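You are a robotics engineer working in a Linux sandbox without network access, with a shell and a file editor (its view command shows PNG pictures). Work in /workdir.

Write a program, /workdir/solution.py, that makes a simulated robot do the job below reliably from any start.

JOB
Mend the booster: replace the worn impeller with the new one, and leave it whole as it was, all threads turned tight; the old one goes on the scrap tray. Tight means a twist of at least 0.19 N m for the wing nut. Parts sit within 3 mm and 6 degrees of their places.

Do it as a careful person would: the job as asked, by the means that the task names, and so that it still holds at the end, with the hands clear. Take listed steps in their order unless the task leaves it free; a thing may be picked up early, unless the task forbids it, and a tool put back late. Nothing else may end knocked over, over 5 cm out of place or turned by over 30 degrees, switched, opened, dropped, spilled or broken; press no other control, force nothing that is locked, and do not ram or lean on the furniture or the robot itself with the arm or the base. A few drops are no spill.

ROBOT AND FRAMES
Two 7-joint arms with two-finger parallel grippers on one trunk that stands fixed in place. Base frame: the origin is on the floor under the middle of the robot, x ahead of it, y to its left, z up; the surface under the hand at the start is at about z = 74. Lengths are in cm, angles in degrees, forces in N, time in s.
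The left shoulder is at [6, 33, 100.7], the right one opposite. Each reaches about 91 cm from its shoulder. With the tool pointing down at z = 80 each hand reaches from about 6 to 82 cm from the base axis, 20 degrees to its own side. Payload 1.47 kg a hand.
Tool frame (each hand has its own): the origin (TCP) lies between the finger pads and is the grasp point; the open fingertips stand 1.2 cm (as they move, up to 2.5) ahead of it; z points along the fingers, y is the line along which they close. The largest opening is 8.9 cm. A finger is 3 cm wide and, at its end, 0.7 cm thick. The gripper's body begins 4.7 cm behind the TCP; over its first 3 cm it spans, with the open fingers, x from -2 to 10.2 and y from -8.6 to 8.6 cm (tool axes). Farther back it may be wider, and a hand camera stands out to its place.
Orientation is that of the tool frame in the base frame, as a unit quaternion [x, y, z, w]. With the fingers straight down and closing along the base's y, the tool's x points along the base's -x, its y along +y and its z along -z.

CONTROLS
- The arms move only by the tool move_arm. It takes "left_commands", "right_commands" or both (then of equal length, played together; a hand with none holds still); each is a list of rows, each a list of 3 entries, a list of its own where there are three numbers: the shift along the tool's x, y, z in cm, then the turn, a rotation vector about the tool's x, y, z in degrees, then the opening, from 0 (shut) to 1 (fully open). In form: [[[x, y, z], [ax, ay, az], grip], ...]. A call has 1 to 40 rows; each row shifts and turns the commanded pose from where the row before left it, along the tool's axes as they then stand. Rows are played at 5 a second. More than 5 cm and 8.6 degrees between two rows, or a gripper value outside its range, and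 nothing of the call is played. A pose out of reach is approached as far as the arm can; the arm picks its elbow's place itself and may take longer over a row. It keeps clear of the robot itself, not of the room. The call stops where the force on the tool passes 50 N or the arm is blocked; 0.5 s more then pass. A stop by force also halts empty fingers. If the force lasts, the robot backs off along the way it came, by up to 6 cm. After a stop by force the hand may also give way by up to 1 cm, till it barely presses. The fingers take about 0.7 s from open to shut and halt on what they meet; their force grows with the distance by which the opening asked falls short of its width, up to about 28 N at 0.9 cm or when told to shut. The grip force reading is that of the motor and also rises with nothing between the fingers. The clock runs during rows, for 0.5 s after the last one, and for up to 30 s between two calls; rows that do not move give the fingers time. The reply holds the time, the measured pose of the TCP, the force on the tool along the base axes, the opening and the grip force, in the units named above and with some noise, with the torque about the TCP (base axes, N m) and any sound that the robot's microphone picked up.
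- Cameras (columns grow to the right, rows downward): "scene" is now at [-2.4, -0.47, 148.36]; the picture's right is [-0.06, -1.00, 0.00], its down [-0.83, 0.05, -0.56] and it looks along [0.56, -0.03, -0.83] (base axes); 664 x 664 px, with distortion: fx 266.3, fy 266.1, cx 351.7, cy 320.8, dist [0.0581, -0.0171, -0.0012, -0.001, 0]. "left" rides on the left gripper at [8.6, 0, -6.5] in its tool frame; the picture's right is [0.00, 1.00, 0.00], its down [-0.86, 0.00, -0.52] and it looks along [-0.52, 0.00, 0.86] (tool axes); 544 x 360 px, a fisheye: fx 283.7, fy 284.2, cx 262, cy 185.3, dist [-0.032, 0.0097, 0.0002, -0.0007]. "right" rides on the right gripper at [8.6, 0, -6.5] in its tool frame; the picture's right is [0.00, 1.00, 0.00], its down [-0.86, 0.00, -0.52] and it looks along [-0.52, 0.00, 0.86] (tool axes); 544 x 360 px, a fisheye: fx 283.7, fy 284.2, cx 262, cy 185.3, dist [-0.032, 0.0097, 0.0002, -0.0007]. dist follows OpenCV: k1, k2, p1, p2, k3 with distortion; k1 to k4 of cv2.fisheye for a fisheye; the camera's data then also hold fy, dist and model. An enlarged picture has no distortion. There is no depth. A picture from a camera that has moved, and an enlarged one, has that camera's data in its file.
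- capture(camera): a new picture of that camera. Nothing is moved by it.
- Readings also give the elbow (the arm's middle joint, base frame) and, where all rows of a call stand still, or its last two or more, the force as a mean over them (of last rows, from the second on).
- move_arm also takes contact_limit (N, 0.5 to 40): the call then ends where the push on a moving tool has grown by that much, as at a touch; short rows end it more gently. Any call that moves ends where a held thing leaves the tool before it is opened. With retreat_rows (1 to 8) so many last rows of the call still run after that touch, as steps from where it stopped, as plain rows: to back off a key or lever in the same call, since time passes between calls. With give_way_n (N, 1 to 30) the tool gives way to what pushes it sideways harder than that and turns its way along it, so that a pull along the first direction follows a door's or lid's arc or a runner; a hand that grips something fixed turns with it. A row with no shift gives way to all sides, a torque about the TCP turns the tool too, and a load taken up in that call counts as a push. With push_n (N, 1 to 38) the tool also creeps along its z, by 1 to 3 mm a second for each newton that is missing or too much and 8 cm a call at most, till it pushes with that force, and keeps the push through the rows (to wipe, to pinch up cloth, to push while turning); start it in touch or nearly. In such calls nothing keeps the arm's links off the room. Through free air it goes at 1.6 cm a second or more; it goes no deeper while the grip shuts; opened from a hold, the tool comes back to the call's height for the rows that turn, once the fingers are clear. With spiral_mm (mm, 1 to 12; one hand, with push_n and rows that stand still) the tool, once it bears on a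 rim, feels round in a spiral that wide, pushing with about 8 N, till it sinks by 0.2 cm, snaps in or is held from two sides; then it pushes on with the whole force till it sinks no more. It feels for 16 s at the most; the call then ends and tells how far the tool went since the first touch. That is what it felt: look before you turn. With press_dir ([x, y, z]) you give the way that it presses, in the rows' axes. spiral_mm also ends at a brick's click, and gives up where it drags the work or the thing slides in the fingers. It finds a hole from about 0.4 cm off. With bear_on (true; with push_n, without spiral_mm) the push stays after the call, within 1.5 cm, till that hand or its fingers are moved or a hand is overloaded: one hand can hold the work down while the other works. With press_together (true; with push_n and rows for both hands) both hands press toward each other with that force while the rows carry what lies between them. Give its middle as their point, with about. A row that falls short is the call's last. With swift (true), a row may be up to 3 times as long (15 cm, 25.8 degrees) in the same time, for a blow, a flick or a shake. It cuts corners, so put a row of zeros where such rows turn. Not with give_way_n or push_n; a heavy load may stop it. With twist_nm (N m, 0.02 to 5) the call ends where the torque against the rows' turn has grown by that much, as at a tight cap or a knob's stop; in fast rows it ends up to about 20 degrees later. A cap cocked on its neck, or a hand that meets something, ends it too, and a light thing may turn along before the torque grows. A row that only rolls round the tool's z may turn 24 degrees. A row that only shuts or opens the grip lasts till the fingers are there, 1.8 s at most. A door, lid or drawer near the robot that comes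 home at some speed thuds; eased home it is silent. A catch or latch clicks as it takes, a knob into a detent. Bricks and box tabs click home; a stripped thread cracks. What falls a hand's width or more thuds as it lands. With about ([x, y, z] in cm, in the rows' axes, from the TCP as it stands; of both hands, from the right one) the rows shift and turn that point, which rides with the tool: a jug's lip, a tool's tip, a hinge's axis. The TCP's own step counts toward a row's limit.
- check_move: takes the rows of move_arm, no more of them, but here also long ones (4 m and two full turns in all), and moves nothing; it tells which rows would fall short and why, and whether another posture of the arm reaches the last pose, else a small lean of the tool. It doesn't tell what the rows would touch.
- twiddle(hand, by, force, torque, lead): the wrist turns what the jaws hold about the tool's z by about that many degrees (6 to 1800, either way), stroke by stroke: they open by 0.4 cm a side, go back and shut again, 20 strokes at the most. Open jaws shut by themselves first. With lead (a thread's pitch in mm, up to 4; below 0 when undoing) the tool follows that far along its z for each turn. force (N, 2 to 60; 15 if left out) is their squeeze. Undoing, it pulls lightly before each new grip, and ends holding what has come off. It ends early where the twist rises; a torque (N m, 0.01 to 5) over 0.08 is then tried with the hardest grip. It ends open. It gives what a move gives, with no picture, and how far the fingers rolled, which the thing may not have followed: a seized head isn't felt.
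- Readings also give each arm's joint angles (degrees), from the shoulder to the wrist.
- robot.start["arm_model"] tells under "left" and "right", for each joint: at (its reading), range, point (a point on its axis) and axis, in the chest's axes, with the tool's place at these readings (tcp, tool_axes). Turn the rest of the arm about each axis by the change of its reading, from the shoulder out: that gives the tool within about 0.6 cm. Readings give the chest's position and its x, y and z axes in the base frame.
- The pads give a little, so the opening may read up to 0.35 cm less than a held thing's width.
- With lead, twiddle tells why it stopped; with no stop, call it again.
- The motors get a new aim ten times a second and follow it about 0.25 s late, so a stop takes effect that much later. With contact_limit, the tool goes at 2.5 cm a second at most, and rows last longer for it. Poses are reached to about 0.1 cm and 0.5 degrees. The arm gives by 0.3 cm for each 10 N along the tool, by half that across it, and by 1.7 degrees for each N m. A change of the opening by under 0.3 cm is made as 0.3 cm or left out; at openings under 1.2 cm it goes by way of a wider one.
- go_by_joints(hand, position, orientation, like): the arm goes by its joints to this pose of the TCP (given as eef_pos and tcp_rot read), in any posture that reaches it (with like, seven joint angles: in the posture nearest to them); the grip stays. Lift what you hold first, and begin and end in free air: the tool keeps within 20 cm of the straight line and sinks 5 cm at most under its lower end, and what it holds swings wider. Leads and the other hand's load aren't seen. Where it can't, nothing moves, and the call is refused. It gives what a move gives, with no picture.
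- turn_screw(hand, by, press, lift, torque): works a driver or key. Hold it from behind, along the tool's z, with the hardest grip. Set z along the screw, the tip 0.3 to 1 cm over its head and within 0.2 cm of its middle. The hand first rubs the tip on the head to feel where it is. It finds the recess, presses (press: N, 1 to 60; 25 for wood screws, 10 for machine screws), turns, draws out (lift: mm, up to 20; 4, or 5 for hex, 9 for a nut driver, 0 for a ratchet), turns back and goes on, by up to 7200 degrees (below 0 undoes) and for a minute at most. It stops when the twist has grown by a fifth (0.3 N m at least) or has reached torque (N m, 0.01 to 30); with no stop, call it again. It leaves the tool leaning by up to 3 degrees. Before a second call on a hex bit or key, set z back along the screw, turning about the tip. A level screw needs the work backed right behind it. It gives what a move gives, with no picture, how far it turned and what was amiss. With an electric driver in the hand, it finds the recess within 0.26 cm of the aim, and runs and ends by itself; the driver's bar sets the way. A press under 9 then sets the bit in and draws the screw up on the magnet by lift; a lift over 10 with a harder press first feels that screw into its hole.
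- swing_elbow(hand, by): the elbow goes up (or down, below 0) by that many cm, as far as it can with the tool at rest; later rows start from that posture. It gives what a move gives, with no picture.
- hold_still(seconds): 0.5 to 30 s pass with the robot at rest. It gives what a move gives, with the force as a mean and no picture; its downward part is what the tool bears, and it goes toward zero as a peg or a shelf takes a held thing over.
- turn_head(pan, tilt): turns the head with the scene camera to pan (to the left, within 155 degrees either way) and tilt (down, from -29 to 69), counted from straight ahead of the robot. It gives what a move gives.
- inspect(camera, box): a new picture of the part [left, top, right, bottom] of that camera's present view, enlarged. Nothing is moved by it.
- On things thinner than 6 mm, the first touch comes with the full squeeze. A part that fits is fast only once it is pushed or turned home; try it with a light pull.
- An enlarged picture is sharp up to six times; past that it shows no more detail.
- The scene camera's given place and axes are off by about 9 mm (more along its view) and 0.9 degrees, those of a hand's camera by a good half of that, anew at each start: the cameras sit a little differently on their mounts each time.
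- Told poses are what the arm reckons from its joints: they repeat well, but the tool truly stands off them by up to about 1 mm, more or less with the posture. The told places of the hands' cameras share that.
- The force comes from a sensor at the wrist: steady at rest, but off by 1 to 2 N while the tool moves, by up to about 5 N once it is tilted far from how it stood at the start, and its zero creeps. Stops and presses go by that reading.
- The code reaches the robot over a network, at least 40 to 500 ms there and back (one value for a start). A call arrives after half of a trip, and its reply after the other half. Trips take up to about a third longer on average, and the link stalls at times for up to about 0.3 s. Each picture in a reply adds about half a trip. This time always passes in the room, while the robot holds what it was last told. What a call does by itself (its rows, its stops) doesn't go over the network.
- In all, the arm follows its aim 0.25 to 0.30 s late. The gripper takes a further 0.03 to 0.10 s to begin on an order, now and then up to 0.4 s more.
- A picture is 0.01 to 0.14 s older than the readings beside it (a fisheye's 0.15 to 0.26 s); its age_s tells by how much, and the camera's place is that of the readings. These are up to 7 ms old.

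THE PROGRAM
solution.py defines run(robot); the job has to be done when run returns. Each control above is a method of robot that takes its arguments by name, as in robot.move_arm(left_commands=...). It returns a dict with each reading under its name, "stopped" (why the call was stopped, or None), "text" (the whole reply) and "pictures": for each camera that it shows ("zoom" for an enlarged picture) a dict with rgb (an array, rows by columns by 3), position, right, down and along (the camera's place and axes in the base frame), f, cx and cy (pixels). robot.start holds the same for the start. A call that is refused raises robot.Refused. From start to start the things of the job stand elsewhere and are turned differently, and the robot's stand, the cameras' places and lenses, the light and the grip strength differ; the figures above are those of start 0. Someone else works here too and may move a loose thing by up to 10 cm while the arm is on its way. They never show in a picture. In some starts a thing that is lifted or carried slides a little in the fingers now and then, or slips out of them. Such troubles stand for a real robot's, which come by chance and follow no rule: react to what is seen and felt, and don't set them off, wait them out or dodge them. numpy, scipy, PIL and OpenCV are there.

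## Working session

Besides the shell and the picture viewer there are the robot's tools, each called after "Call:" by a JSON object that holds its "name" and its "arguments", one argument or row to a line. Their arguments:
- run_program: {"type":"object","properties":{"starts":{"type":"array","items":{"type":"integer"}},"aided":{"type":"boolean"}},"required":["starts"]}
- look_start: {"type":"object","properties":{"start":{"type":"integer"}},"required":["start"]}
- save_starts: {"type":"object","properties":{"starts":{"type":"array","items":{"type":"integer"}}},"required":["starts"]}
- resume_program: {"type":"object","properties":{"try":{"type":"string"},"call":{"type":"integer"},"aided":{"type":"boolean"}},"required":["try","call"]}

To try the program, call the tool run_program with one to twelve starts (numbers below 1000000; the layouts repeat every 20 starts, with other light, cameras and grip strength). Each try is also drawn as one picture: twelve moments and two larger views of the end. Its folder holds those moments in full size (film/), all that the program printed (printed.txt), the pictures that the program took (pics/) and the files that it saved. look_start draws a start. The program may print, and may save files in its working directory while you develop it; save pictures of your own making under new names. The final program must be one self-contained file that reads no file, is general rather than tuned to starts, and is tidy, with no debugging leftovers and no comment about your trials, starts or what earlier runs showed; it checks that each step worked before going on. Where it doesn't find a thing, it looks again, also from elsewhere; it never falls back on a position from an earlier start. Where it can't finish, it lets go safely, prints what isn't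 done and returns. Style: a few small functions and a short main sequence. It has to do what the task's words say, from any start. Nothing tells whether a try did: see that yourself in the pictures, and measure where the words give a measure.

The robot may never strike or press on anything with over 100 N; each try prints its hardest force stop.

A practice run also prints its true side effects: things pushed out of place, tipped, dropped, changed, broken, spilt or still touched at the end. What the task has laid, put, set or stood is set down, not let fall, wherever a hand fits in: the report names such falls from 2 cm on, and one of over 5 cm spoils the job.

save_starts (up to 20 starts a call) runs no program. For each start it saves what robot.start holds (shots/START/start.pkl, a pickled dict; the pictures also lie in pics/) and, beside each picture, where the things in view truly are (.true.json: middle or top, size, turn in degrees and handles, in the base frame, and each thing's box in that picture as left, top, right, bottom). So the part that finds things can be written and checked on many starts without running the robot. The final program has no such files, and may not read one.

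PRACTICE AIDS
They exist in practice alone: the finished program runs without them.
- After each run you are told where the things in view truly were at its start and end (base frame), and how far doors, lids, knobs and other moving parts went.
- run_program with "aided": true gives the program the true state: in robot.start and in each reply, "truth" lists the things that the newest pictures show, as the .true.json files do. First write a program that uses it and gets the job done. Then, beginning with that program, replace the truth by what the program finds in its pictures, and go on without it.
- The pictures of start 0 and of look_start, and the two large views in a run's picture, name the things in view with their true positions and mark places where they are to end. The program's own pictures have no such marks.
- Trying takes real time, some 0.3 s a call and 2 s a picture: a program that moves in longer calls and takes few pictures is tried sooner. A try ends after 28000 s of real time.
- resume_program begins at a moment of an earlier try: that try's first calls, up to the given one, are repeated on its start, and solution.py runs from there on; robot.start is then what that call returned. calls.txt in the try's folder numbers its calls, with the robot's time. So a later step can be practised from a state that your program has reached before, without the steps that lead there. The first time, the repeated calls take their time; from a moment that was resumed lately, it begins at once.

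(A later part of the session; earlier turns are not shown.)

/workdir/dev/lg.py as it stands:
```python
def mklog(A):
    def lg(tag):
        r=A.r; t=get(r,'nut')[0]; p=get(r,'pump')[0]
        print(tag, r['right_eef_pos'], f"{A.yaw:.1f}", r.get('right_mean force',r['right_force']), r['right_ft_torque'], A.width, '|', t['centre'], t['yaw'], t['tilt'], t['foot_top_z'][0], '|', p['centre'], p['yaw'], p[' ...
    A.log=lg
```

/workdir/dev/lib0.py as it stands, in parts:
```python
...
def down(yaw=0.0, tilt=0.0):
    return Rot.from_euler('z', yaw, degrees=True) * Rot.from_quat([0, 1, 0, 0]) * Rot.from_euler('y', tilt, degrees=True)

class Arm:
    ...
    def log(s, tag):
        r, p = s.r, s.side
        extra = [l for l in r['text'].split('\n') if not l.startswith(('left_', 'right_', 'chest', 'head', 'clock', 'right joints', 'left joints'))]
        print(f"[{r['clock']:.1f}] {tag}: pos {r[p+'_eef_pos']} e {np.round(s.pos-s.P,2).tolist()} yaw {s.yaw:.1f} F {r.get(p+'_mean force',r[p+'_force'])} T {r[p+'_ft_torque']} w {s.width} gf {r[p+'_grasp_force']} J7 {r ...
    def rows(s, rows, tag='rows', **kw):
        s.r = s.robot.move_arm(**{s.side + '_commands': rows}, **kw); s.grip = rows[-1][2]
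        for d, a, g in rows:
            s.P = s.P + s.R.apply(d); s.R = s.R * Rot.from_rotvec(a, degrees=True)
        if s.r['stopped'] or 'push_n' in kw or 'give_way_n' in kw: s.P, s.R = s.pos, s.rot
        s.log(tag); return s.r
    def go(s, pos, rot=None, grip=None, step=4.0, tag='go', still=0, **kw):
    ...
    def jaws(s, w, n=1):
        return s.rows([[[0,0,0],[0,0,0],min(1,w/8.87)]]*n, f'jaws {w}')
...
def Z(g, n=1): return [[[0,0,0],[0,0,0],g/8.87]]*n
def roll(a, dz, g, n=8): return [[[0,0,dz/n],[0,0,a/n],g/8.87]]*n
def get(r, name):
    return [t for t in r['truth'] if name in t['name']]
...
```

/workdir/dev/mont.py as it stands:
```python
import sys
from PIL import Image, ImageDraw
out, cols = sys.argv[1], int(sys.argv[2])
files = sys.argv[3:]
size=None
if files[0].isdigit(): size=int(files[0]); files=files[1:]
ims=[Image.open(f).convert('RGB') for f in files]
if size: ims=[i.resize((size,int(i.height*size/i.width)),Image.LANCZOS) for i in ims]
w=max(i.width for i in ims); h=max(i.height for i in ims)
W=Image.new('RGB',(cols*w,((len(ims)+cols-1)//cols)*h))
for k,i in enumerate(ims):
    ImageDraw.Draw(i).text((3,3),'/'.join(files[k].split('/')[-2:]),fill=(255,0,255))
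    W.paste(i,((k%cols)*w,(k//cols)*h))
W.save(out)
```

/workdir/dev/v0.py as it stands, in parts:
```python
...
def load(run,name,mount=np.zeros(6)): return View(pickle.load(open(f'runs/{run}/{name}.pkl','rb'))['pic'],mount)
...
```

View /workdir/pics/m.png

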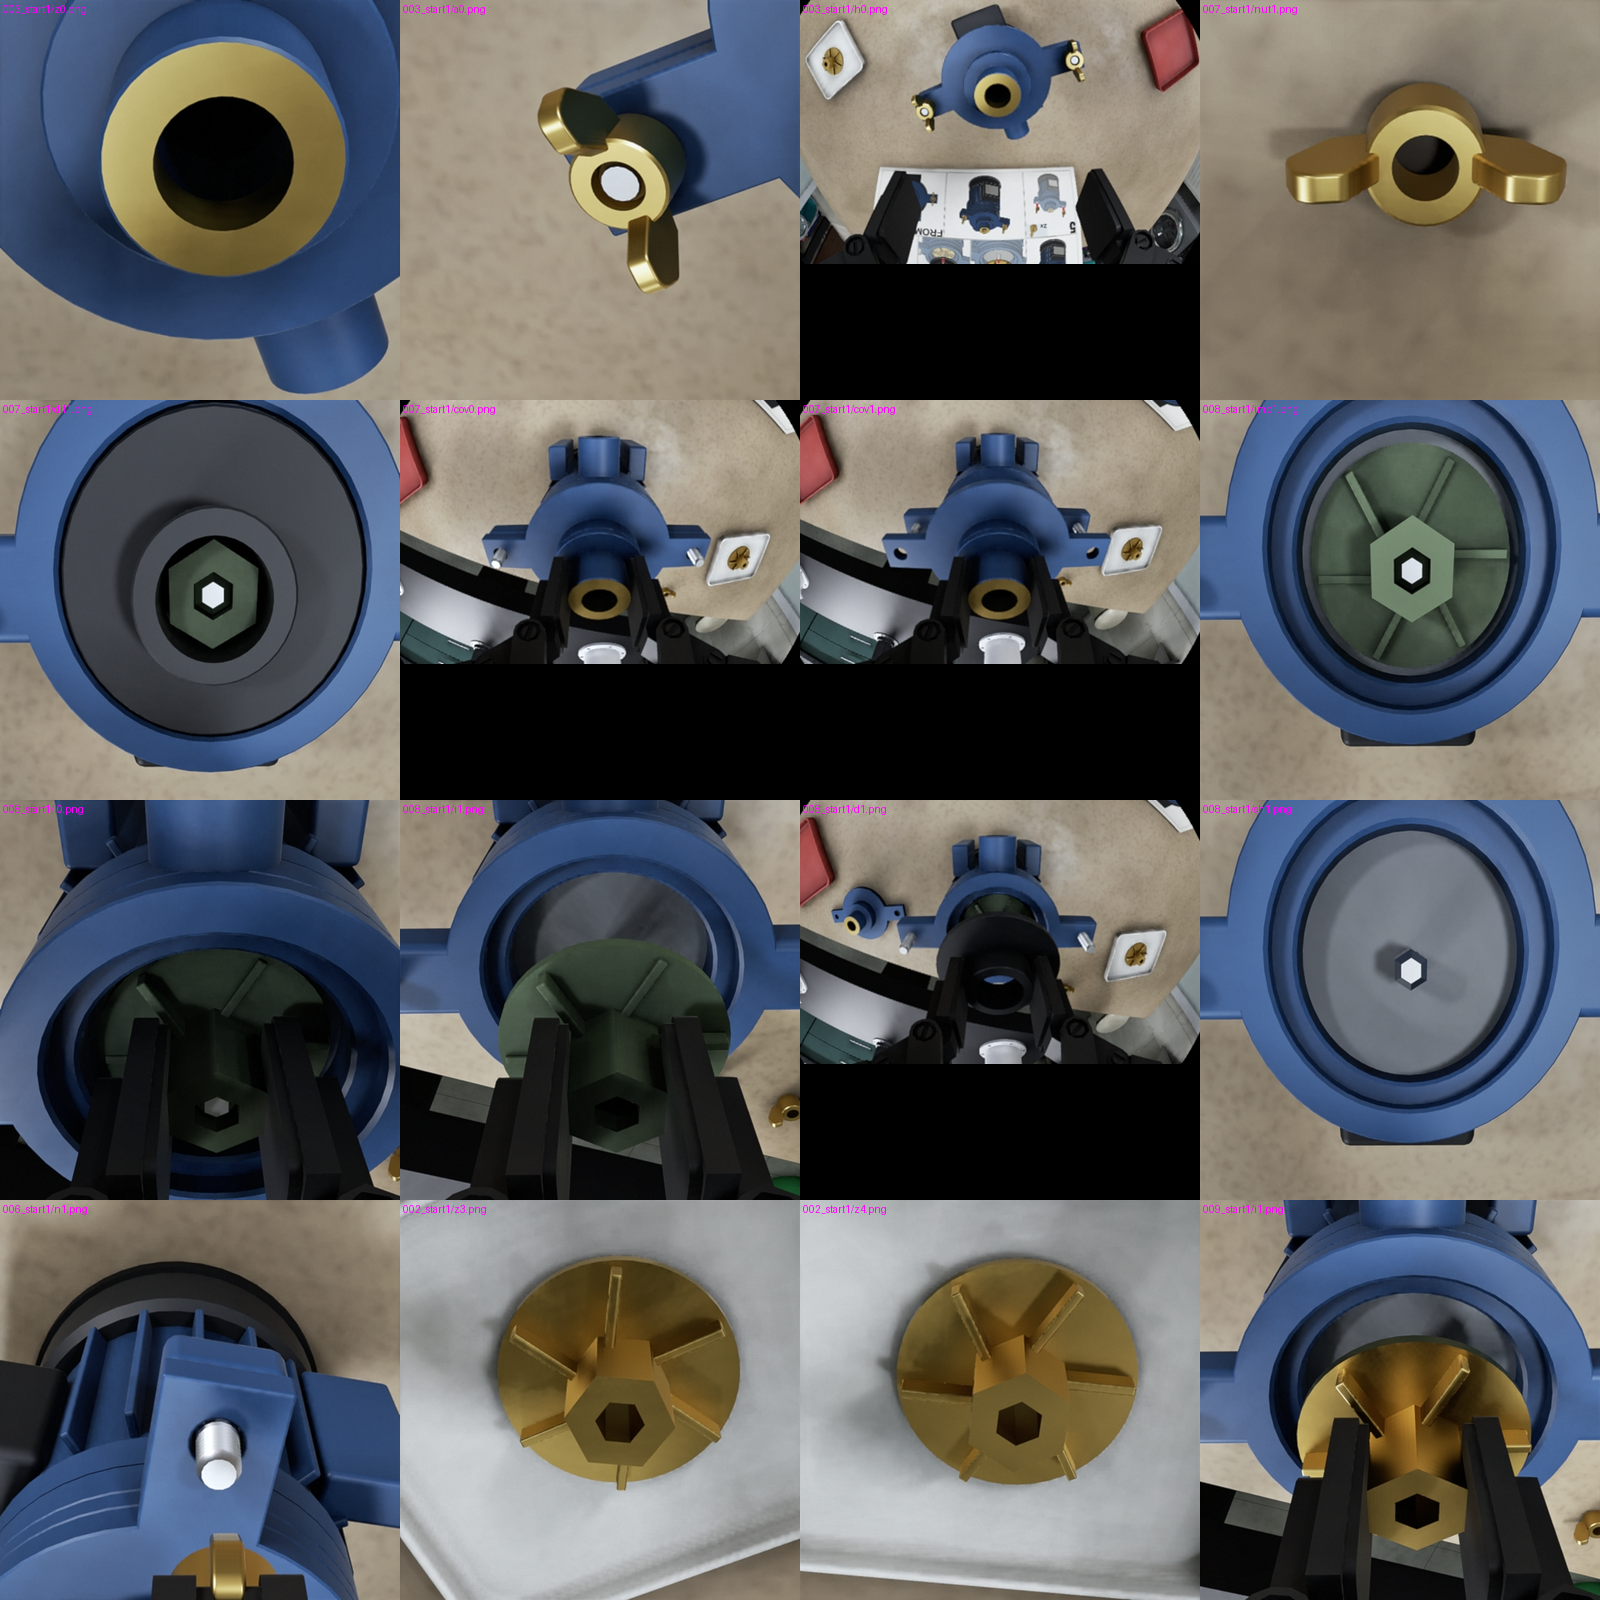

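View /workdir/start0/pics/000_scene.png

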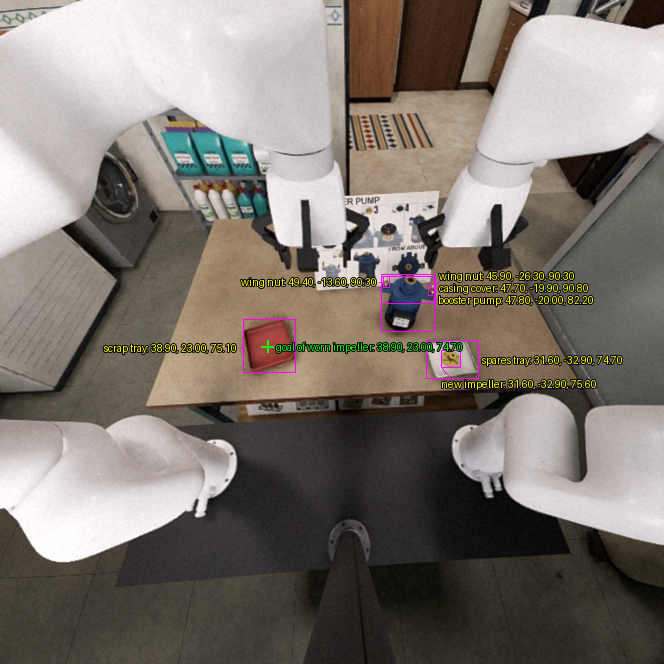

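```bash
cd /workdir && python3 -c "
import json,pickle,numpy as np
print(json.load(open('shots/1/pics/000_scene.true.json')))
for s in range(20):
    T={}
    for c in ('scene','right','left'):
        for t in json.load(open(f'shots/{s}/pics/000_{c}.true.json'))['things']: T[t['name']]=t
    d=pickle.load(open(f'shots/{s}/start.pkl','rb'))
    f=lambda n:(T[n]['centre'][:2],T[n].get('yaw'))
    print(s,'P',*f('booster pump'),'I',*f('new impeller'),'S',*f('scrap tray'),T['scrap tray']['size'],'L',T['pump leaflet']['centre'],T['pump leaflet']['yaw'],'R',d['right_eef_pos'],d['right_joint angles'][6],'L',d['left_eef_pos'],d['left_joint angles'][6], d['head pan, tilt'])
print(d['arm_model']['right'])
"; head -40 runs/009_start1/printed.txt | cut -c1-220
```

```text
{'time_s': 0.0, 'things': [{'name': 'booster pump', 'centre': [47.3, -15.7, 82.2], 'size': [15.6, 13.6, 16.4], 'yaw': -70.0, 'tilt': 0, 'foot_top_z': [74.0, 90.4], 'box': [344, 260, 405, 330]}, {'name': 'new impeller', 'centre': [44.7, -46.0, 75.6], 'size': [5.5, 5.5, 2.4], 'yaw': -66.0, 'tilt': 0, 'foot_top_z': [74.4, 76.8], 'box': [472, 294, 494, 313]}, {'name': 'casing cover', 'centre': [47.1, -15.7, 90.8], 'size': [15.6, 9.4, 4.6], 'yaw': -70.0, 'tilt': 0, 'foot_top_z': [88.5, 93.1], 'box': [343, 259, 406, 294]}, {'name': 'wing nut', 'centre': [44.9, -9.5, 90.3], 'size': [1.6, 3.6, 2.1], 'yaw': -70.0, 'tilt': 0, 'foot_top_z': [89.3, 91.4], 'box': [345, 276, 355, 289]}, {'name': 'wing nut', 'centre': [49.4, -21.9, 90.3], 'size': [1.6, 3.6, 2.1], 'yaw': -70.0, 'tilt': 0, 'foot_top_z': [89.3, 91.4], 'box': [394, 255, 404, 268]}, {'name': 'scrap tray', 'centre': [41.5, 19.4, 75.1], 'size': [15.0, 13.0, 2.2], 'yaw': 126.0, 'tilt': 0, 'foot_top_z': [74.0, 76.2], 'box': [194, 316, 276, 387]}]}
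[418.5] picked: pos [44.67, -45.94, 101.06] e [-0.03, 0.06, 0.06] yaw -156.2 F [-0.1, 0.3, -0.6] T [-0.05, -0.02, -0.01] w 1.99 gf 28.2 J7 -12.7 []
[421.1] go->[ 47.17 -15.73 101.  ]: pos [47.22, -15.67, 101.03] e [0.05, 0.06, 0.03] yaw -160.1 F [0.2, -0.4, -1.2] T [0.03, 0.01, 0.0] w 1.99 gf 27.9 J7 11.2 []
[423.1] go->[ 47.17 -15.73  93.2 ]: pos [47.17, -15.71, 93.24] e [0.0, 0.02, 0.04] yaw -160.0 F [0.32, 0.3, -0.93] T [-0.02, 0.0, 0.0] w 1.99 gf 28.0 J7 6.4 []
    T new impeller [47.3, -15.7, 90.9] -70.0 0 [89.7, 92.2]
[425.9] go->[ 47.17 -15.73  92.4 ]: pos [47.15, -15.7, 92.41] e [-0.02, 0.03, 0.01] yaw -160.0 F [-0.16, 0.01, -1.02] T [0.0, -0.01, 0.0] w 1.99 gf 27.8 J7 5.6 []
    T new impeller [47.3, -15.7, 90.1] -70.0 0 [88.9, 91.3]
[427.7] go->[ 47.17 -15.73  92.  ]: pos [47.08, -15.75, 92.07] e [-0.09, -0.02, 0.07] yaw -160.0 F [-1.16, -0.86, 0.91] T [-0.03, 0.02, 0.0] w 1.99 gf 27.6 J7 5.3 []
    T new impeller [47.2, -15.7, 89.8] -70.0 0 [88.6, 91.0]
[429.6] go->[ 47.17 -15.73  91.5 ]: pos [47.13, -15.75, 91.91] e [-0.04, -0.02, 0.41] yaw -160.1 F [-4.58, -3.65, 7.98] T [-0.14, 0.06, -0.01] w 1.99 gf 27.7 J7 4.9 []
    T new impeller [47.2, -15.7, 89.6] -70.0 0 [88.4, 90.8]
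[431.4] go->[ 47.17 -15.73  91.2 ]: pos [47.13, -15.75, 91.69] e [-0.04, -0.02, 0.49] yaw -160.1 F [-5.45, -2.62, 10.34] T [-0.16, 0.12, -0.02] w 1.99 gf 27.9 J7 4.6 []
    T new impeller [47.2, -15.7, 89.4] -70.0 0 [88.2, 90.6]
[433.2] go->[ 47.17 -15.73  91.  ]: pos [47.14, -15.74, 91.69] e [-0.03, -0.01, 0.69] yaw -160.1 F [-7.8, -4.69, 14.96] T [-0.23, 0.18, -0.02] w 1.99 gf 27.5 J7 4.5 []
    T new impeller [47.2, -15.7, 89.4] -70.0 0 [88.2, 90.6]
[434.8] go->[ 47.17 -15.73  90.8 ]: pos [47.14, -15.73, 91.51] e [-0.03, 0.0, 0.71] yaw -160.1 F [-7.48, -3.65, 14.92] T [-0.09, 0.17, -0.04] w 1.99 gf 28.0 J7 4.3 []
    T new impeller [47.2, -15.7, 89.2] -70.0 1 [88.0, 90.4]
[436.5] go->[ 47.17 -15.73  90.6 ]: pos [47.18, -15.72, 91.46] e [0.01, 0.01, 0.86] yaw -160.1 F [-9.18, -4.5, 18.8] T [-0.12, 0.21, 0.01] w 1.99 gf 28.0 J7 4.0 []
    T new impeller [47.2, -15.7, 89.2] -70.0 2 [87.9, 90.5]
[438.1] go->[ 47.17 -15.73  90.4 ]: pos [47.17, -15.73, 91.33] e [0.0, 0.0, 0.93] yaw -160.1 F [-10.38, -5.22, 20.64] T [-0.12, 0.24, -0.01] w 1.99 gf 28.0 J7 3.7 []
    T new impeller [47.2, -15.7, 89.1] -70.0 2 [87.7, 90.4]
[439.9] go->[ 47.17 -15.73  90.2 ]: pos [47.16, -15.73, 91.17] e [-0.01, 0.0, 0.97] yaw -160.1 F [-10.68, -5.01, 21.19] T [-0.17, 0.24, -0.01] w 1.99 gf 27.7 J7 3.5 []
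    T new impeller [47.2, -15.7, 88.9] -70.0 2 [87.6, 90.2]
[441.4] go->[ 47.17 -15.73  90.  ]: pos [47.18, -15.74, 91.0] e [0.01, -0.01, 1.0] yaw -160.1 F [-10.58, -4.8, 21.42] T [-0.17, 0.23, -0.02] w 1.99 gf 27.3 J7 3.3 []
    T new impeller [47.2, -15.7, 88.7] -70.0 2 [87.4, 90.1]
[443.2] go->[ 47.17 -15.73  89.8 ]: pos [47.16, -15.74, 90.77] e [-0.01, -0.01, 0.97] yaw -160.1 F [-11.0, -4.78, 21.63] T [-0.15, 0.15, -0.04] w 1.99 gf 28.3 J7 3.1 []
    T new impeller [47.2, -15.7, 88.5] -70.0 2 [87.2, 89.8]
[444.7] go->[ 47.17 -15.73  89.6 ]: pos [47.16, -15.71, 90.54] e [-0.01, 0.02, 0.94] yaw -160.1 F [-11.04, -4.92, 20.94] T [-0.1, 0.22, -0.02] w 1.99 gf 28.0 J7 2.8 []
    T new impeller [47.2, -15.7, 88.3] -70.0 1 [87.0, 89.6]
[446.3] go->[ 47.17 -15.73  90.54]: pos [47.16, -15.71, 90.53] e [-0.01, 0.02, -0.01] yaw -160.0 F [0.34, 0.26, -1.67] T [0.0, 0.01, 0.0] w 1.99 gf 27.8 J7 3.1 []
[447.9] go->[ 47.17 -15.73  90.68]: pos [47.16, -15.71, 90.53] e [-0.01, 0.02, -0.15] yaw -160.0 F [1.51, 0.98, -5.72] T [-0.01, -0.05, 0.01] w 1.99 gf 27.9 J7 3.2 []
[449.4] go->[ 47.17 -15.73  90.23]: pos [47.16, -15.71, 90.53] e [-0.01, 0.02, 0.3] yaw -160.0 F [-3.73, -1.36, 3.59] T [-0.05, 0.06, -0.01] w 1.99 gf 28.0 J7 3.1 []
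[451.0] go->[ 47.17 -15.73  90.53]: pos [47.16, -15.71, 90.53] e [-0.01, 0.02, 0.0] yaw -160.0 F [-0.92, -0.1, -0.41] T [-0.02, 0.01, 0.01] w 1.99 gf 27.9 J7 3.1 []
[452.4] jaws 2.8: pos [47.16, -15.71, 90.53] e [-0.01, 0.02, 0.0] yaw -160.0 F [-0.14, 0.13, 0.15] T [-0.01, -0.01, 0.0] w 2.76 gf 0.0 J7 3.1 []
    T new impeller [47.2, -15.7, 88.3] -70.0 1 [87.0, 89.6]
[464.7] picked: pos [49.96, 4.94, 101.02] e [-0.04, -0.06, 0.02] yaw -160.1 F [-0.1, 0.8, 0.1] T [-0.11, -0.02, -0.01] w 3.6 gf 27.4 J7 7.1 []
[467.0] go->[ 47.17 -15.73 101.  ]: pos [47.15, -15.76, 101.02] e [-0.02, -0.03, 0.02] yaw -160.0 F [-0.4, -0.3, 0.2] T [0.04, -0.07, 0.01] w 3.6 gf 27.9 J7 12.2 []
[468.6] go->[ 47.17 -15.73  92.5 ]: pos [47.18, -15.77, 92.51] e [0.01, -0.04, 0.01] yaw -160.1 F [-0.7, 0.1, 0.1] T [-0.02, -0.11, -0.01] w 3.6 gf 27.5 J7 6.2 []
[470.8] go->[ 47.17 -15.73  91.8 ]: pos [47.15, -15.75, 91.82] e [-0.02, -0.02, 0.02] yaw -160.0 F [-0.34, 0.12, -0.31] T [0.01, -0.05, -0.01] w 3.6 gf 27.6 J7 5.3 []
    T diffuser [47.1, -15.8, 89.5] -70.0 1 [88.3, 90.7]
[472.5] go->[ 47.17 -15.73  91.5 ]: pos [47.16, -15.72, 91.55] e [-0.01, 0.01, 0.05] yaw -160.0 F [-0.37, -0.1, 0.08] T [0.03, -0.07, 0.0] w 3.6 gf 28.0 J7 4.8 []Traceback (most recent call last):
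  File "<string>", line 10, in <module>
    print(s,'P',*f('booster pump'),'I',*f('new impeller'),'S',*f('scrap tray'),T['scrap tray']['size'],'L',T['pump leaflet']['centre'],T['pump leaflet']['yaw'],'R',d['right_eef_pos'],d['right_joint angles'][6],'L',d['left_eef_pos'],d['left_joint angles'][6], d['head pan, tilt'])
                                                                                                           ~^^^^^^^^^^^^^^^^
KeyError: 'pump leaflet'
```

```bash
cd /workdir && python3 -c "
import json,pickle,numpy as np
for s in range(20):
    T={}
    for c in ('scene','right','left'):
        for t in json.load(open(f'shots/{s}/pics/000_{c}.true.json'))['things']: T[t['name']]=t
    d=pickle.load(open(f'shots/{s}/start.pkl','rb'))
    f=lambda n:(T[n]['centre'][:2],T[n].get('yaw')) if n in T else ('-',)
    print(s,'P',*f('booster pump'),'I',*f('new impeller'),'S',*f('scrap tray'),'L',*f('pump leaflet'),T.get('pump leaflet',{}).get('size'),'R',np.round(d['right_eef_pos']),d['right_joint angles'][6],'L',np.round(d['left_eef_pos']),d['left_joint angles'][6], d['head pan, tilt'])
print(d['arm_model']['right'])
"; ls shots/0/pics; python3 dev/mont.py pics/m.png 4 400 $(for s in 2 3 4 5 6 7 8 9 10 11 12 13; do echo shots/$s/pics/000_right.png; done)
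```

```text
0 P [47.8, -20.0] -106.0 I [31.6, -32.9] -86.0 S [38.9, 23.0] -162.0 L - None R [ 33. -21. 115.] -137.7 L [ 32.   4. 117.] -133.0 [-3.5, 56.1]
1 P [47.3, -15.7] -70.0 I [44.7, -46.0] -66.0 S [41.5, 19.4] 126.0 L - None R [ 32. -23. 117.] -137.0 L [ 32.   5. 114.] -134.4 [-10.2, 55.8]
2 P [39.1, -28.7] -74.0 I [48.9, -49.0] -119.0 S [38.4, 18.8] -134.0 L - None R [ 37. -48. 114.] 139.9 L [ 32.  -3. 115.] -126.7 [-13.2, 64.2]
3 P [39.1, -21.2] -81.0 I [42.6, -40.4] -57.0 S [52.0, 17.2] -176.0 L - None R [ 32. -33. 114.] -138.4 L [ 32.   5. 117.] -133.1 [-11.6, 55.3]
4 P [40.2, -19.3] -100.0 I [45.7, -41.3] -65.0 S [40.7, 23.3] 36.0 L [73.6, -0.1] -88.0 [42.0, 19.3, 26.5] R [ 39. -25. 108.] -139.6 L [ 39.   4. 108.] -138.6 [-5.5, 66.2]
5 P [50.0, -27.1] -92.0 I [38.5, -52.3] -68.0 S [51.0, 14.0] -139.0 L [78.9, -26.8] -97.0 [42.0, 19.3, 26.5] R [ 45. -40. 109.] 156.4 L [ 39.   5. 107.] -139.3 [-13.7, 53.0]
6 P [45.7, -28.1] -84.0 I [41.9, -49.9] -83.0 S [45.9, 21.4] -178.0 L - None R [ 44. -42. 107.] 151.3 L [ 39.  -1. 116.] -134.4 [-10.8, 54.1]
7 P [44.0, -22.1] -89.0 I [50.1, -42.5] -61.0 S [44.9, 29.7] -10.0 L - None R [ 32. -22. 115.] -137.8 L [ 32.   2. 117.] -131.0 [-2.1, 55.1]
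8 P [47.9, -24.3] -74.0 I [51.1, -45.9] -87.0 S [48.3, 20.4] 15.0 L [79.7, -4.2] -104.0 [42.0, 19.3, 26.5] R [ 35. -30. 112.] -137.8 L [ 46.   3. 110.] -142.0 [-9.3, 53.4]
9 P [56.2, -25.2] -81.0 I [53.4, -45.2] -94.0 S [55.9, 24.5] -37.0 L - None R [ 44. -36. 106.] 155.5 L [ 32.   3. 117.] -132.1 [-4.5, 49.3]
10 P [43.8, -10.5] -87.0 I [32.2, -28.5] -70.0 S [43.5, 33.2] -58.0 L [73.8, -9.4] -82.0 [42.0, 19.3, 26.5] R [ 42. -19. 107.] -139.0 L [ 37.  14. 117.] -139.8 [3.7, 57.2]
11 P [55.9, -21.1] -93.0 I [36.6, -27.8] -70.0 S [52.1, 23.4] 113.0 L - None R [ 39. -25. 108.] -139.1 L [ 38.   9. 112.] -143.1 [-3.5, 48.9]
12 P [60.1, -24.2] -72.0 I [55.2, -43.5] -93.0 S [63.2, 23.3] 153.0 L - None R [ 35. -31. 113.] -139.1 L [ 38.   8. 108.] -142.4 [-3.8, 47.2]
13 P [39.8, -38.7] -82.0 I [36.9, -56.1] -93.0 S [42.2, 2.0] -115.0 L - None R [ 43. -48. 107.] 147.0 L [ 39.  -1. 114.] -134.6 [-21.5, 55.7]
14 P [45.2, -23.5] -85.0 I [47.5, -42.4] -85.0 S [43.6, 18.8] -26.0 L - None R [ 38. -38. 109.] 146.3 L [ 32.   4. 117.] -132.9 [-6.4, 55.7]
15 P [54.2, -25.0] -99.0 I [53.9, -45.6] -121.0 S [51.3, 23.1] -145.0 L - None R [ 48. -46. 108.] 157.2 L [ 39.   5. 110.] -139.8 [-7.1, 53.6]
16 P [56.5, -24.3] -97.0 I [38.9, -45.6] -96.0 S [40.7, 22.4] 104.0 L - None R [ 34. -32. 114.] -138.4 L [ 39.   1. 114.] -136.4 [-8.7, 46.1]
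17 P [46.5, -20.0] -94.0 I [50.5, -39.1] -59.0 S [57.3, 19.9] -84.0 L - None R [ 36. -29. 111.] -137.7 L [ 38.   8. 108.] -141.4 [-9.6, 53.3]
18 P [56.5, -33.4] -62.0 I [48.2, -54.9] -91.0 S [49.5, 16.0] 152.0 L - None R [ 41. -47. 110.] 142.4 L [ 32.  -4. 117.] -125.4 [-14.6, 50.5]
19 P [45.2, -23.4] -64.0 I [45.6, -44.0] -112.0 S [44.0, 21.5] -157.0 L - None R [ 44. -40. 108.] 154.4 L [ 39.   0. 113.] -135.3 [-6.3, 54.9]
{'at': [-61.61, -24.62, 40.51, 116.01, 15.91, 83.46, 154.39], 'range': [[-175.0, 175.0], [-116.0, 118.0], [-175.0, 175.0], [-3.0, 181.0], [-175.0, 175.0], [-95.0, 178.0], [-175.0, 175.0]], 'point': [[6.0, -33.0, 0.0], [6.0, -33.0, 0.0], [0.2, -22.26, 26.64], [4.92, -23.83, 28.3], [37.28, -37.01, 31.8], [37.28, -37.01, 31.8], [44.14, -40.28, 22.1]], 'axis': [[0.0, 0.0, 1.0], [0.8797, 0.4755, 0.0], [-0.1981, 0.3665, 0.9091], [0.3881, 0.881, -0.2706], [0.8958, -0.4296, -0.114], [0.4326, 0.9016, 0.0018], [0.0007, 0.0017, -1.0]], 'slides': [False, False, False, False, False, False, False], 'tcp': [44.15, -40.26, 7.12], 'tool_axes': [[-1.0, 0.0003, -0.0007], [0.0003, 1.0, 0.0017], [0.0007, 0.0017, -1.0]]}
000_left.json
000_left.png
000_left.true.json
000_right.json
000_right.png
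000_right.true.json
000_scene.json
000_scene.png
000_scene.true.json
```

View /workdir/pics/m.png

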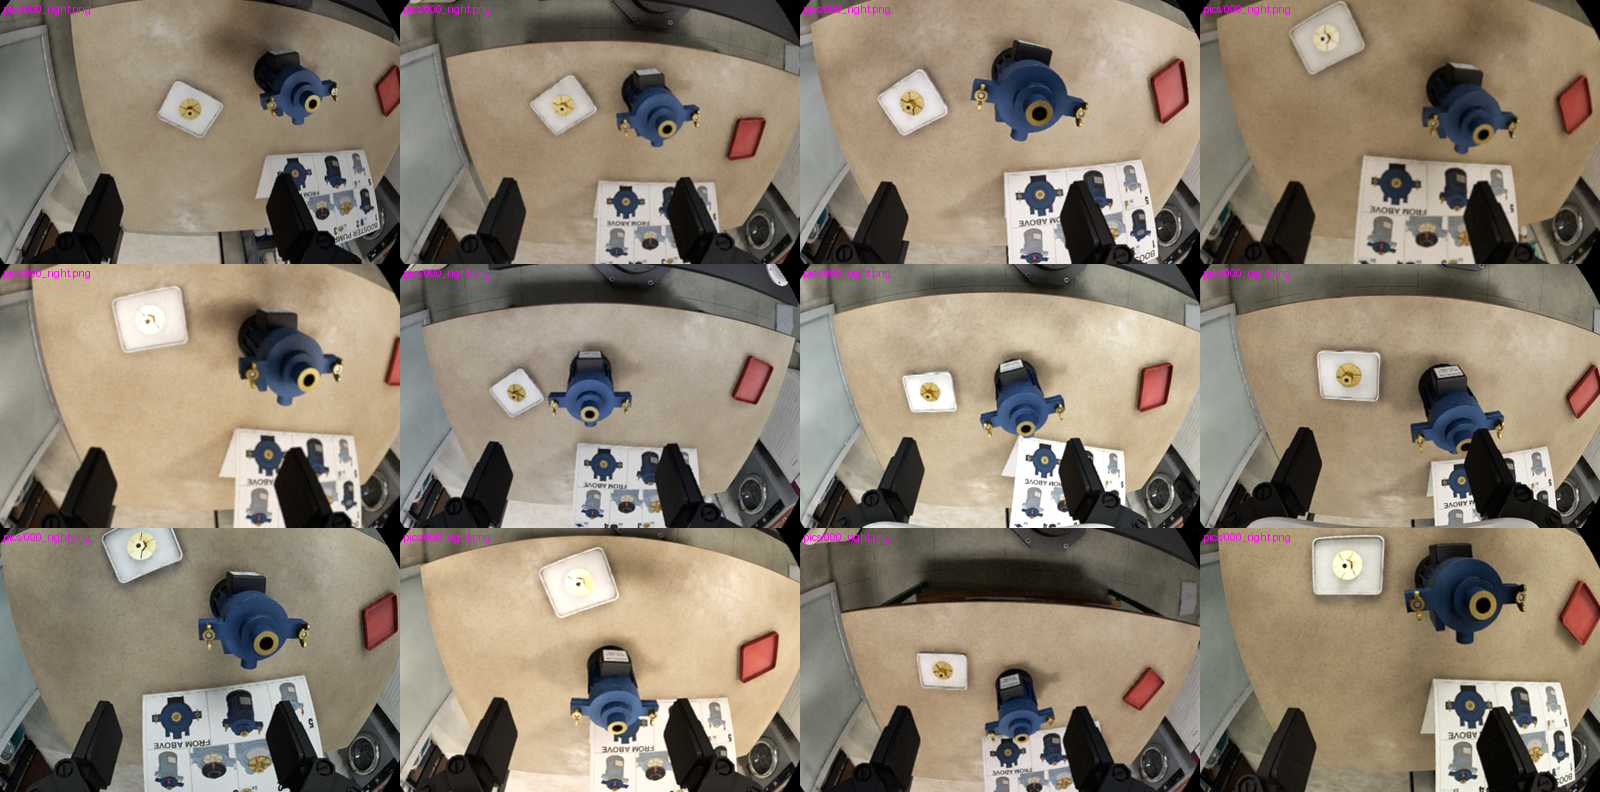

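```bash
cd /workdir && cat runs/013_start1/printed.txt | cut -c1-200 | head -30; cat > dev/e10.py <<'E'
def run(robot):
    A = Arm(robot, 'right'); mklog(A)
    A.go([44.9,-9.47,93.25], down(118), still=2)
    A.jaws(0)
    for k in range(22):
        A.rows(roll(3,0,0,1)+Z(0,2), 'tight')
        extra=[l for l in A.r['text'].split('\n') if not l.startswith(('left', 'right', 'chest', 'head', 'clock'))]
        if extra: print(extra)
        if abs(A.r['right_ft_torque'][2])>0.85: break
    A.r=robot.hold_still(seconds=2); A.log('hold')
    A.rows(Z(3), 'open');  A.r=robot.hold_still(seconds=3); A.log('hold')
    A.jaws(0)
    for k in range(12):
        A.rows(roll(-3,0,0,1)+Z(0,2), 'undo')
E
cat dev/lib0.py dev/lg.py dev/e10.py > solution.py
```

```text
go->[44.9  -9.47 93.25] [44.88, -9.48, 93.29] 117.7 [-0.28, 0.06, 0.2] [-0.03, -0.05, 0.0] 3.01 | [44.9, -9.5, 90.3] -152.0 0 89.3 | [47.4, -15.6, 82.2] -70.0 0  
jaws 0 [44.89, -9.46, 93.27] 117.7 [0.04, 0.33, 0.05] [0.12, -0.01, 0.01] 0.38 | [44.9, -9.5, 90.3] -152.0 0 89.3 | [47.4, -15.6, 82.2] -70.0 0  
tight [44.9, -9.46, 93.27] 117.2 [-0.06, 0.07, 0.08] [0.12, 0.02, 0.21] 0.38 | [44.9, -9.5, 90.3] -153.0 0 89.3 | [47.4, -15.6, 82.2] -70.0 0  
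tight [44.9, -9.46, 93.27] 116.2 [-0.22, 0.12, 0.13] [0.04, 0.0, 0.28] 0.38 | [44.9, -9.5, 90.3] -154.0 0 89.3 | [47.4, -15.6, 82.2] -70.0 0  
tight [44.9, -9.46, 93.27] 115.2 [-0.18, 0.09, 0.15] [-0.06, -0.06, 0.23] 0.38 | [44.9, -9.5, 90.3] -154.0 0 89.3 | [47.4, -15.6, 82.2] -70.0 0  
tight [44.9, -9.46, 93.27] 114.2 [-0.03, 0.08, 0.25] [0.09, 0.04, 0.26] 0.38 | [44.9, -9.5, 90.3] -155.0 0 89.3 | [47.4, -15.6, 82.2] -70.0 0  
tight [44.9, -9.45, 93.27] 113.4 [-0.13, 0.06, 0.63] [0.02, -0.02, 0.21] 0.38 | [44.9, -9.5, 90.3] -156.0 0 89.3 | [47.4, -15.6, 82.2] -70.0 0  
tight [44.9, -9.45, 93.27] 112.2 [-0.46, -0.43, 0.61] [0.08, -0.07, 0.31] 0.45 | [44.9, -9.5, 90.3] -157.0 0 89.3 | [47.4, -15.6, 82.2] -70.0 0  
tight [44.9, -9.45, 93.27] 111.5 [-0.74, -0.43, 0.65] [-0.02, -0.15, 0.32] 0.45 | [44.9, -9.5, 90.3] -158.0 0 89.3 | [47.4, -15.6, 82.2] -70.0 0  
tight [44.9, -9.45, 93.27] 110.4 [-0.53, -0.26, 1.04] [-0.03, -0.09, 0.23] 0.45 | [44.9, -9.5, 90.3] -159.0 0 89.3 | [47.4, -15.6, 82.2] -70.0 0  
tight [44.9, -9.45, 93.27] 109.3 [-0.32, -0.06, 1.02] [-0.17, -0.12, 0.35] 0.45 | [44.9, -9.5, 90.3] -160.0 0 89.3 | [47.4, -15.6, 82.2] -70.0 0  
tight [44.91, -9.45, 93.27] 108.2 [-0.46, -0.4, 0.96] [0.04, -0.1, 0.36] 0.45 | [44.9, -9.5, 90.3] -161.0 0 89.3 | [47.4, -15.6, 82.2] -70.0 0  
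tight [44.91, -9.45, 93.27] 107.6 [-0.42, -0.48, 1.02] [-0.04, -0.12, 0.33] 0.45 | [44.9, -9.5, 90.3] -162.0 0 89.3 | [47.4, -15.6, 82.2] -70.0 0  
tight [44.91, -9.45, 93.27] 106.6 [-0.47, -0.32, 0.89] [0.03, -0.09, 0.31] 0.45 | [44.9, -9.5, 90.3] -163.0 0 89.3 | [47.4, -15.6, 82.2] -70.0 0  
tight [44.91, -9.45, 93.27] 105.6 [-0.58, -0.2, 0.64] [-0.14, -0.15, 0.37] 0.45 | [44.9, -9.5, 90.3] -164.0 0 89.3 | [47.4, -15.6, 82.2] -70.0 0  
tight [44.91, -9.44, 93.27] 104.7 [-0.51, -0.45, 0.51] [-0.09, -0.15, 0.37] 0.45 | [44.9, -9.5, 90.3] -165.0 0 89.3 | [47.4, -15.6, 82.2] -70.0 0  
hold [44.91, -9.44, 93.27] 104.4 [-0.5, -0.2, 0.49] [0.11, -0.08, 0.17] 0.38 | [44.9, -9.5, 90.3] -165.0 0 89.3 | [47.4, -15.6, 82.2] -70.0 0  
.11, -0.08, 0.17]
right_gripper_width: 0.38
right_grasp_force: 25.4
right_joint angles: [17.4, -0.8, 13.7, 123.7, 0.4, 56.9, 106.5]
right_elbow: [10.12, -30.4, 130.11]
chest position: [-0.02, -0.01, 100.68]
chest axes: [[1.0, 0.0, 0.0], [0.0, 1.0, 0.0], [0.0, 0.0, 1.0]]
head pan, tilt: [-10.2, 55.8]
open [44.91, -9.45, 93.27] 103.9 [-0.64, -0.27, 0.39] [0.04, -0.12, -0.01] 3.01 | [44.9, -9.5, 90.3] -165.0 0 89.3 | [47.4, -15.6, 82.2] -70.0 0  
hold [44.91, -9.44, 93.27] 103.9 [-0.66, -0.34, 0.35] [0.07, -0.09, -0.01] 3.01 | [44.9, -9.5, 90.3] -165.0 0 89.3 | [47.4, -15.6, 82.2] -70.0 0  
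jaws 0 [44.91, -9.44, 93.27] 104.2 [-0.62, -0.43, 0.39] [-0.01, -0.14, 0.11] 0.38 | [44.9, -9.5, 90.3] -166.0 0 89.3 | [47.4, -15.6, 82.2] -70.0 0  
undo [44.92, -9.45, 93.27] 105.2 [-0.84, 0.26, 0.33] [0.01, -0.1, -0.3] 0.38 | [44.9, -9.5, 90.3] -165.0 0 89.3 | [47.4, -15.6, 82.2] -70.0 0  
undo [44.91, -9.45, 93.27] 107.4 [-0.36, 0.3, 0.5] [-0.02, -0.05, -0.31] 0.45 | [44.9, -9.5, 90.3] -163.0 0 89.3 | [47.4, -15.6, 82.2] -70.0 0  
```

Call:
{"name": "resume_program", "arguments": {
  "try": "012_start1",
  "call": 286,
  "aided": true
}}

```text
start 1: the program ran to its end; ended at 732 s after 37 calls; force stops 0; side effects: bp nut0 is still touched; picture: runs/014_start1/film.png
truly, at the start (base frame, cm): booster pump middle [47.3, -15.7, 82.2], turned -70.0 degrees; new impeller middle [44.7, -46.0, 75.6], turned -66.0 degrees; casing cover middle [47.1, -15.7, 90.8], turned -70.0 degrees; wing nut middle [44.9, -9.5, 90.3], turned -70.0 degrees; wing nut middle [49.4, -21.9, 90.3], turned -70.0 degrees; scrap tray middle [41.5, 19.4, 75.1], turned 126.0 degrees
truly, at the end (base frame, cm): booster pump middle [47.3, -15.6, 82.2], turned -70.0 degrees; new impeller middle [47.2, -15.6, 88.2], turned -70.0 degrees; diffuser middle [47.1, -15.6, 89.0], turned -71.0 degrees; casing cover middle [47.1, -15.6, 90.8], turned -71.0 degrees; wing nut middle [44.9, -9.5, 90.3], turned -175.0 degrees; wing nut middle [33.0, -35.0, 75.0], turned 30.0 degrees; worn impeller middle [41.5, 19.3, 75.6], turned -70.0 degrees; scrap tray middle [41.5, 19.4, 75.1], turned 126.0 degrees; pump leaflet middle [78.9, -20.3, 87.3], turned -90.0 degrees; spares tray middle [44.7, -46.0, 74.7], turned -66.0 degrees
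4] 1.23 | [45.0, -9.5, 90.3] 171.0 0 89.3 | [47.4, -15.6, 82.2] -71.0 0  
tight [44.93, -9.43, 93.3] 62.3 [2.13, -0.56, 1.96] [0.02, -0.15, 0.87] 1.36 | [45.0, -9.5, 90.3] 170.0 0 89.3 | [47.4, -15.6, 82.2] -71.0 0  
hold [44.94, -9.44, 93.3] 62.3 [2.05, -0.93, 2.33] [-0.05, -0.13, 0.81] 1.23 | [45.0, -9.5, 90.3] 168.0 0 89.3 | [47.3, -15.6, 82.2] -71.0 0  
open [44.85, -9.41, 93.31] 60.7 [0.14, -0.28, 0.9] [0.03, -0.01, 0.0] 3.01 | [45.0, -9.5, 90.3] 167.0 0 89.3 | [47.3, -15.6, 82.2] -71.0 0  
hold [44.85, -9.4, 93.31] 60.7 [-0.06, -0.13, 0.56] [0.04, 0.0, 0.01] 3.01 | [45.0, -9.5, 90.3] 167.0 0 89.3 | [47.3, -15.6, 82.2] -71.0 0  
jaws 0 [44.95, -9.48, 93.3] 62.3 [1.8, -1.3, 0.6] [0.08, -0.09, 0.8] 1.15 | [45.0, -9.5, 90.3] 167.0 0 89.3 | [47.3, -15.6, 82.2] -71.0 0  
undo [44.93, -9.5, 93.29] 65.2 [2.23, -1.45, 0.43] [-0.03, -0.13, 0.79] 0.94 | [45.0, -9.5, 90.3] 166.0 0 89.3 | [47.3, -15.6, 82.2] -71.0 0  
undo [44.93, -9.51, 93.29] 68.0 [1.4, -2.68, 0.28] [0.06, -0.16, 0.8] 0.77 | [45.0, -9.4, 90.3] 165.0 0 89.3 | [47.3, -15.6, 82.2] -71.0 0  
undo [44.94, -9.49, 93.28] 70.9 [1.77, -2.83, 0.72] [0.03, -0.07, 0.68] 0.56 | [45.0, -9.4, 90.3] 164.0 0 89.3 | [47.3, -15.6, 82.2] -71.0 0  
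undo [44.94, -9.5, 93.27] 73.2 [2.46, -0.36, 0.76] [0.07, -0.1, 0.14] 0.38 | [45.0, -9.4, 90.3] 163.0 0 89.3 | [47.3, -15.6, 82.2] -71.0 0  
undo [44.93, -9.5, 93.27] 75.0 [2.06, 0.52, 0.53] [0.07, -0.13, -0.49] 0.45 | [45.0, -9.4, 90.3] 164.0 0 89.3 | [47.3, -15.6, 82.2] -71.0 0  
undo [44.92, -9.5, 93.28] 77.4 [1.75, -2.13, 1.04] [0.12, -0.14, -0.7] 0.53 | [45.0, -9.4, 90.3] 165.0 0 89.3 | [47.3, -15.6, 82.2] -71.0 0  
undo [44.89, -9.48, 93.27] 80.5 [-0.64, -2.56, 1.38] [0.07, -0.05, -0.73] 0.59 | [44.9, -9.4, 90.3] 167.0 0 89.3 | [47.3, -15.6, 82.2] -70.0 0  
undo [44.89, -9.46, 93.28] 83.2 [-1.35, -2.81, 1.59] [0.02, -0.12, -0.78] 0.63 | [44.9, -9.4, 90.3] 168.0 0 89.3 | [47.3, -15.6, 82.2] -70.0 0  
undo [44.89, -9.45, 93.28] 86.2 [-0.11, -0.63, 0.65] [0.09, -0.02, -0.81] 0.73 | [44.9, -9.4, 90.3] 170.0 0 89.3 | [47.3, -15.6, 82.2] -70.0 0  
undo [44.89, -9.46, 93.28] 89.4 [-0.63, 0.26, 0.58] [0.02, -0.05, -0.8] 0.73 | [44.9, -9.4, 90.3] 173.0 0 89.3 | [47.3, -15.6, 82.2] -70.0 0  
undo [44.88, -9.46, 93.28] 92.5 [-1.3, -2.36, 0.92] [0.08, 0.01, -0.8] 0.66 | [44.9, -9.4, 90.3] 177.0 0 89.3 | [47.3, -15.6, 82.2] -70.0 0  
undo [44.88, -9.45, 93.27] 95.5 [-0.01, -0.19, 0.34] [0.09, -0.02, -0.59] 0.45 | [44.9, -9.5, 90.3] -176.0 0 89.3 | [47.3, -15.6, 82.2] -70.0 0
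```

```bash
cd /workdir && cut -c1-170 runs/014_start1/printed.txt | head -26; ls runs
```

```text
go->[44.9  -9.47 93.25] [44.9, -9.45, 93.29] 118.2 [-0.43, 0.14, 0.19] [-0.03, -0.08, 0.0] 3.01 | [44.9, -9.5, 90.3] -152.0 0 89.3 | [47.4, -15.6, 82.2] -70.0 0  
jaws 0 [44.9, -9.45, 93.26] 117.9 [-0.34, 0.3, 0.09] [-0.13, -0.13, -0.04] 0.38 | [44.9, -9.5, 90.3] -152.0 0 89.3 | [47.4, -15.6, 82.2] -70.0 0  
tight [44.9, -9.45, 93.26] 115.1 [-0.27, -0.09, 0.11] [-0.09, -0.11, 0.22] 0.38 | [44.9, -9.5, 90.3] -155.0 0 89.3 | [47.4, -15.6, 82.2] -70.0 0  
tight [44.9, -9.45, 93.26] 112.4 [-0.35, -0.13, 0.53] [-0.05, -0.08, 0.23] 0.38 | [44.9, -9.5, 90.3] -157.0 0 89.3 | [47.4, -15.6, 82.2] -70.0 0  
tight [44.91, -9.45, 93.26] 109.5 [-0.19, 0.08, 0.26] [-0.13, -0.11, 0.25] 0.45 | [44.9, -9.5, 90.3] -160.0 0 89.3 | [47.4, -15.6, 82.2] -70.0 0  
tight [44.91, -9.45, 93.26] 106.8 [-0.13, -0.09, 0.76] [-0.13, -0.08, 0.35] 0.45 | [44.9, -9.5, 90.3] -163.0 0 89.3 | [47.4, -15.6, 82.2] -70.0 0  
tight [44.91, -9.45, 93.26] 103.5 [-0.4, -0.32, 0.82] [0.0, -0.09, 0.42] 0.45 | [44.9, -9.5, 90.3] -166.0 0 89.3 | [47.4, -15.6, 82.2] -70.0 0  
tight [44.91, -9.45, 93.26] 100.7 [-0.53, -0.75, 0.39] [0.02, -0.13, 0.51] 0.45 | [44.9, -9.5, 90.3] -169.0 0 89.3 | [47.4, -15.6, 82.2] -70.0 0  
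tight [44.92, -9.44, 93.26] 98.0 [-0.3, -0.72, 0.31] [-0.09, -0.12, 0.54] 0.45 | [44.9, -9.5, 90.3] -171.0 0 89.3 | [47.4, -15.6, 82.2] -70.0 0  
tight [44.92, -9.44, 93.27] 94.9 [-0.19, -0.55, 1.01] [0.03, -0.04, 0.65] 0.49 | [44.9, -9.5, 90.3] -173.0 0 89.3 | [47.4, -15.6, 82.2] -70.0 0  
tight [44.92, -9.43, 93.27] 92.3 [-0.13, -0.29, 0.9] [-0.13, -0.12, 0.77] 0.56 | [44.9, -9.5, 90.3] -175.0 0 89.3 | [47.4, -15.6, 82.2] -70.0 0  
tight [44.92, -9.43, 93.27] 89.3 [-0.47, -0.76, 0.71] [0.05, -0.1, 0.72] 0.59 | [44.9, -9.5, 90.3] -177.0 0 89.3 | [47.4, -15.6, 82.2] -70.0 0  
tight [44.93, -9.42, 93.27] 86.4 [0.06, -0.36, 0.67] [0.0, -0.03, 0.75] 0.63 | [44.9, -9.5, 90.3] -179.0 0 89.3 | [47.4, -15.6, 82.2] -70.0 0  
tight [44.93, -9.4, 93.28] 83.4 [-0.23, -0.38, 0.9] [0.05, -0.09, 0.79] 0.73 | [44.9, -9.5, 90.3] 179.0 0 89.3 | [47.4, -15.6, 82.2] -70.0 0  
tight [44.91, -9.4, 93.28] 80.3 [-0.39, -0.13, 0.51] [0.08, -0.14, 0.8] 0.8 | [44.9, -9.5, 90.3] 178.0 0 89.3 | [47.4, -15.6, 82.2] -70.0 0  
tight [44.91, -9.41, 93.29] 77.5 [0.82, 1.77, 0.4] [0.01, -0.11, 0.8] 0.88 | [44.9, -9.5, 90.3] 177.0 0 89.3 | [47.4, -15.6, 82.2] -70.0 0  
tight [44.91, -9.42, 93.29] 74.3 [-0.21, -0.37, 0.97] [0.05, -0.08, 0.8] 0.94 | [45.0, -9.5, 90.3] 175.0 0 89.3 | [47.4, -15.6, 82.2] -70.0 0  
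tight [44.92, -9.4, 93.29] 71.3 [-0.01, -0.14, 0.75] [0.1, -0.09, 0.81] 1.08 | [45.0, -9.5, 90.3] 174.0 0 89.3 | [47.4, -15.6, 82.2] -70.0 0  
tight [44.93, -9.42, 93.3] 68.2 [2.16, 0.65, 0.55] [0.05, -0.14, 0.85] 1.15 | [45.0, -9.5, 90.3] 173.0 0 89.3 | [47.4, -15.6, 82.2] -70.0 0  
tight [44.93, -9.4, 93.3] 65.4 [2.49, 0.34, 0.45] [-0.01, -0.16, 0.84] 1.23 | [45.0, -9.5, 90.3] 171.0 0 89.3 | [47.4, -15.6, 82.2] -71.0 0  
tight [44.93, -9.43, 93.3] 62.3 [2.13, -0.56, 1.96] [0.02, -0.15, 0.87] 1.36 | [45.0, -9.5, 90.3] 170.0 0 89.3 | [47.4, -15.6, 82.2] -71.0 0  
hold [44.94, -9.44, 93.3] 62.3 [2.05, -0.93, 2.33] [-0.05, -0.13, 0.81] 1.23 | [45.0, -9.5, 90.3] 168.0 0 89.3 | [47.3, -15.6, 82.2] -71.0 0  
open [44.85, -9.41, 93.31] 60.7 [0.14, -0.28, 0.9] [0.03, -0.01, 0.0] 3.01 | [45.0, -9.5, 90.3] 167.0 0 89.3 | [47.3, -15.6, 82.2] -71.0 0  
hold [44.85, -9.4, 93.31] 60.7 [-0.06, -0.13, 0.56] [0.04, 0.0, 0.01] 3.01 | [45.0, -9.5, 90.3] 167.0 0 89.3 | [47.3, -15.6, 82.2] -71.0 0  
jaws 0 [44.95, -9.48, 93.3] 62.3 [1.8, -1.3, 0.6] [0.08, -0.09, 0.8] 1.15 | [45.0, -9.5, 90.3] 167.0 0 89.3 | [47.3, -15.6, 82.2] -71.0 0  
undo [44.93, -9.5, 93.29] 65.2 [2.23, -1.45, 0.43] [-0.03, -0.13, 0.79] 0.94 | [45.0, -9.5, 90.3] 166.0 0 89.3 | [47.3, -15.6, 82.2] -71.0 0  
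002_start1
003_start1
004_start1
005_start1
006_start1
007_start1
008_start1
009_start1
010_start1
011_start1
012_start1
013_start1
014_start1
```

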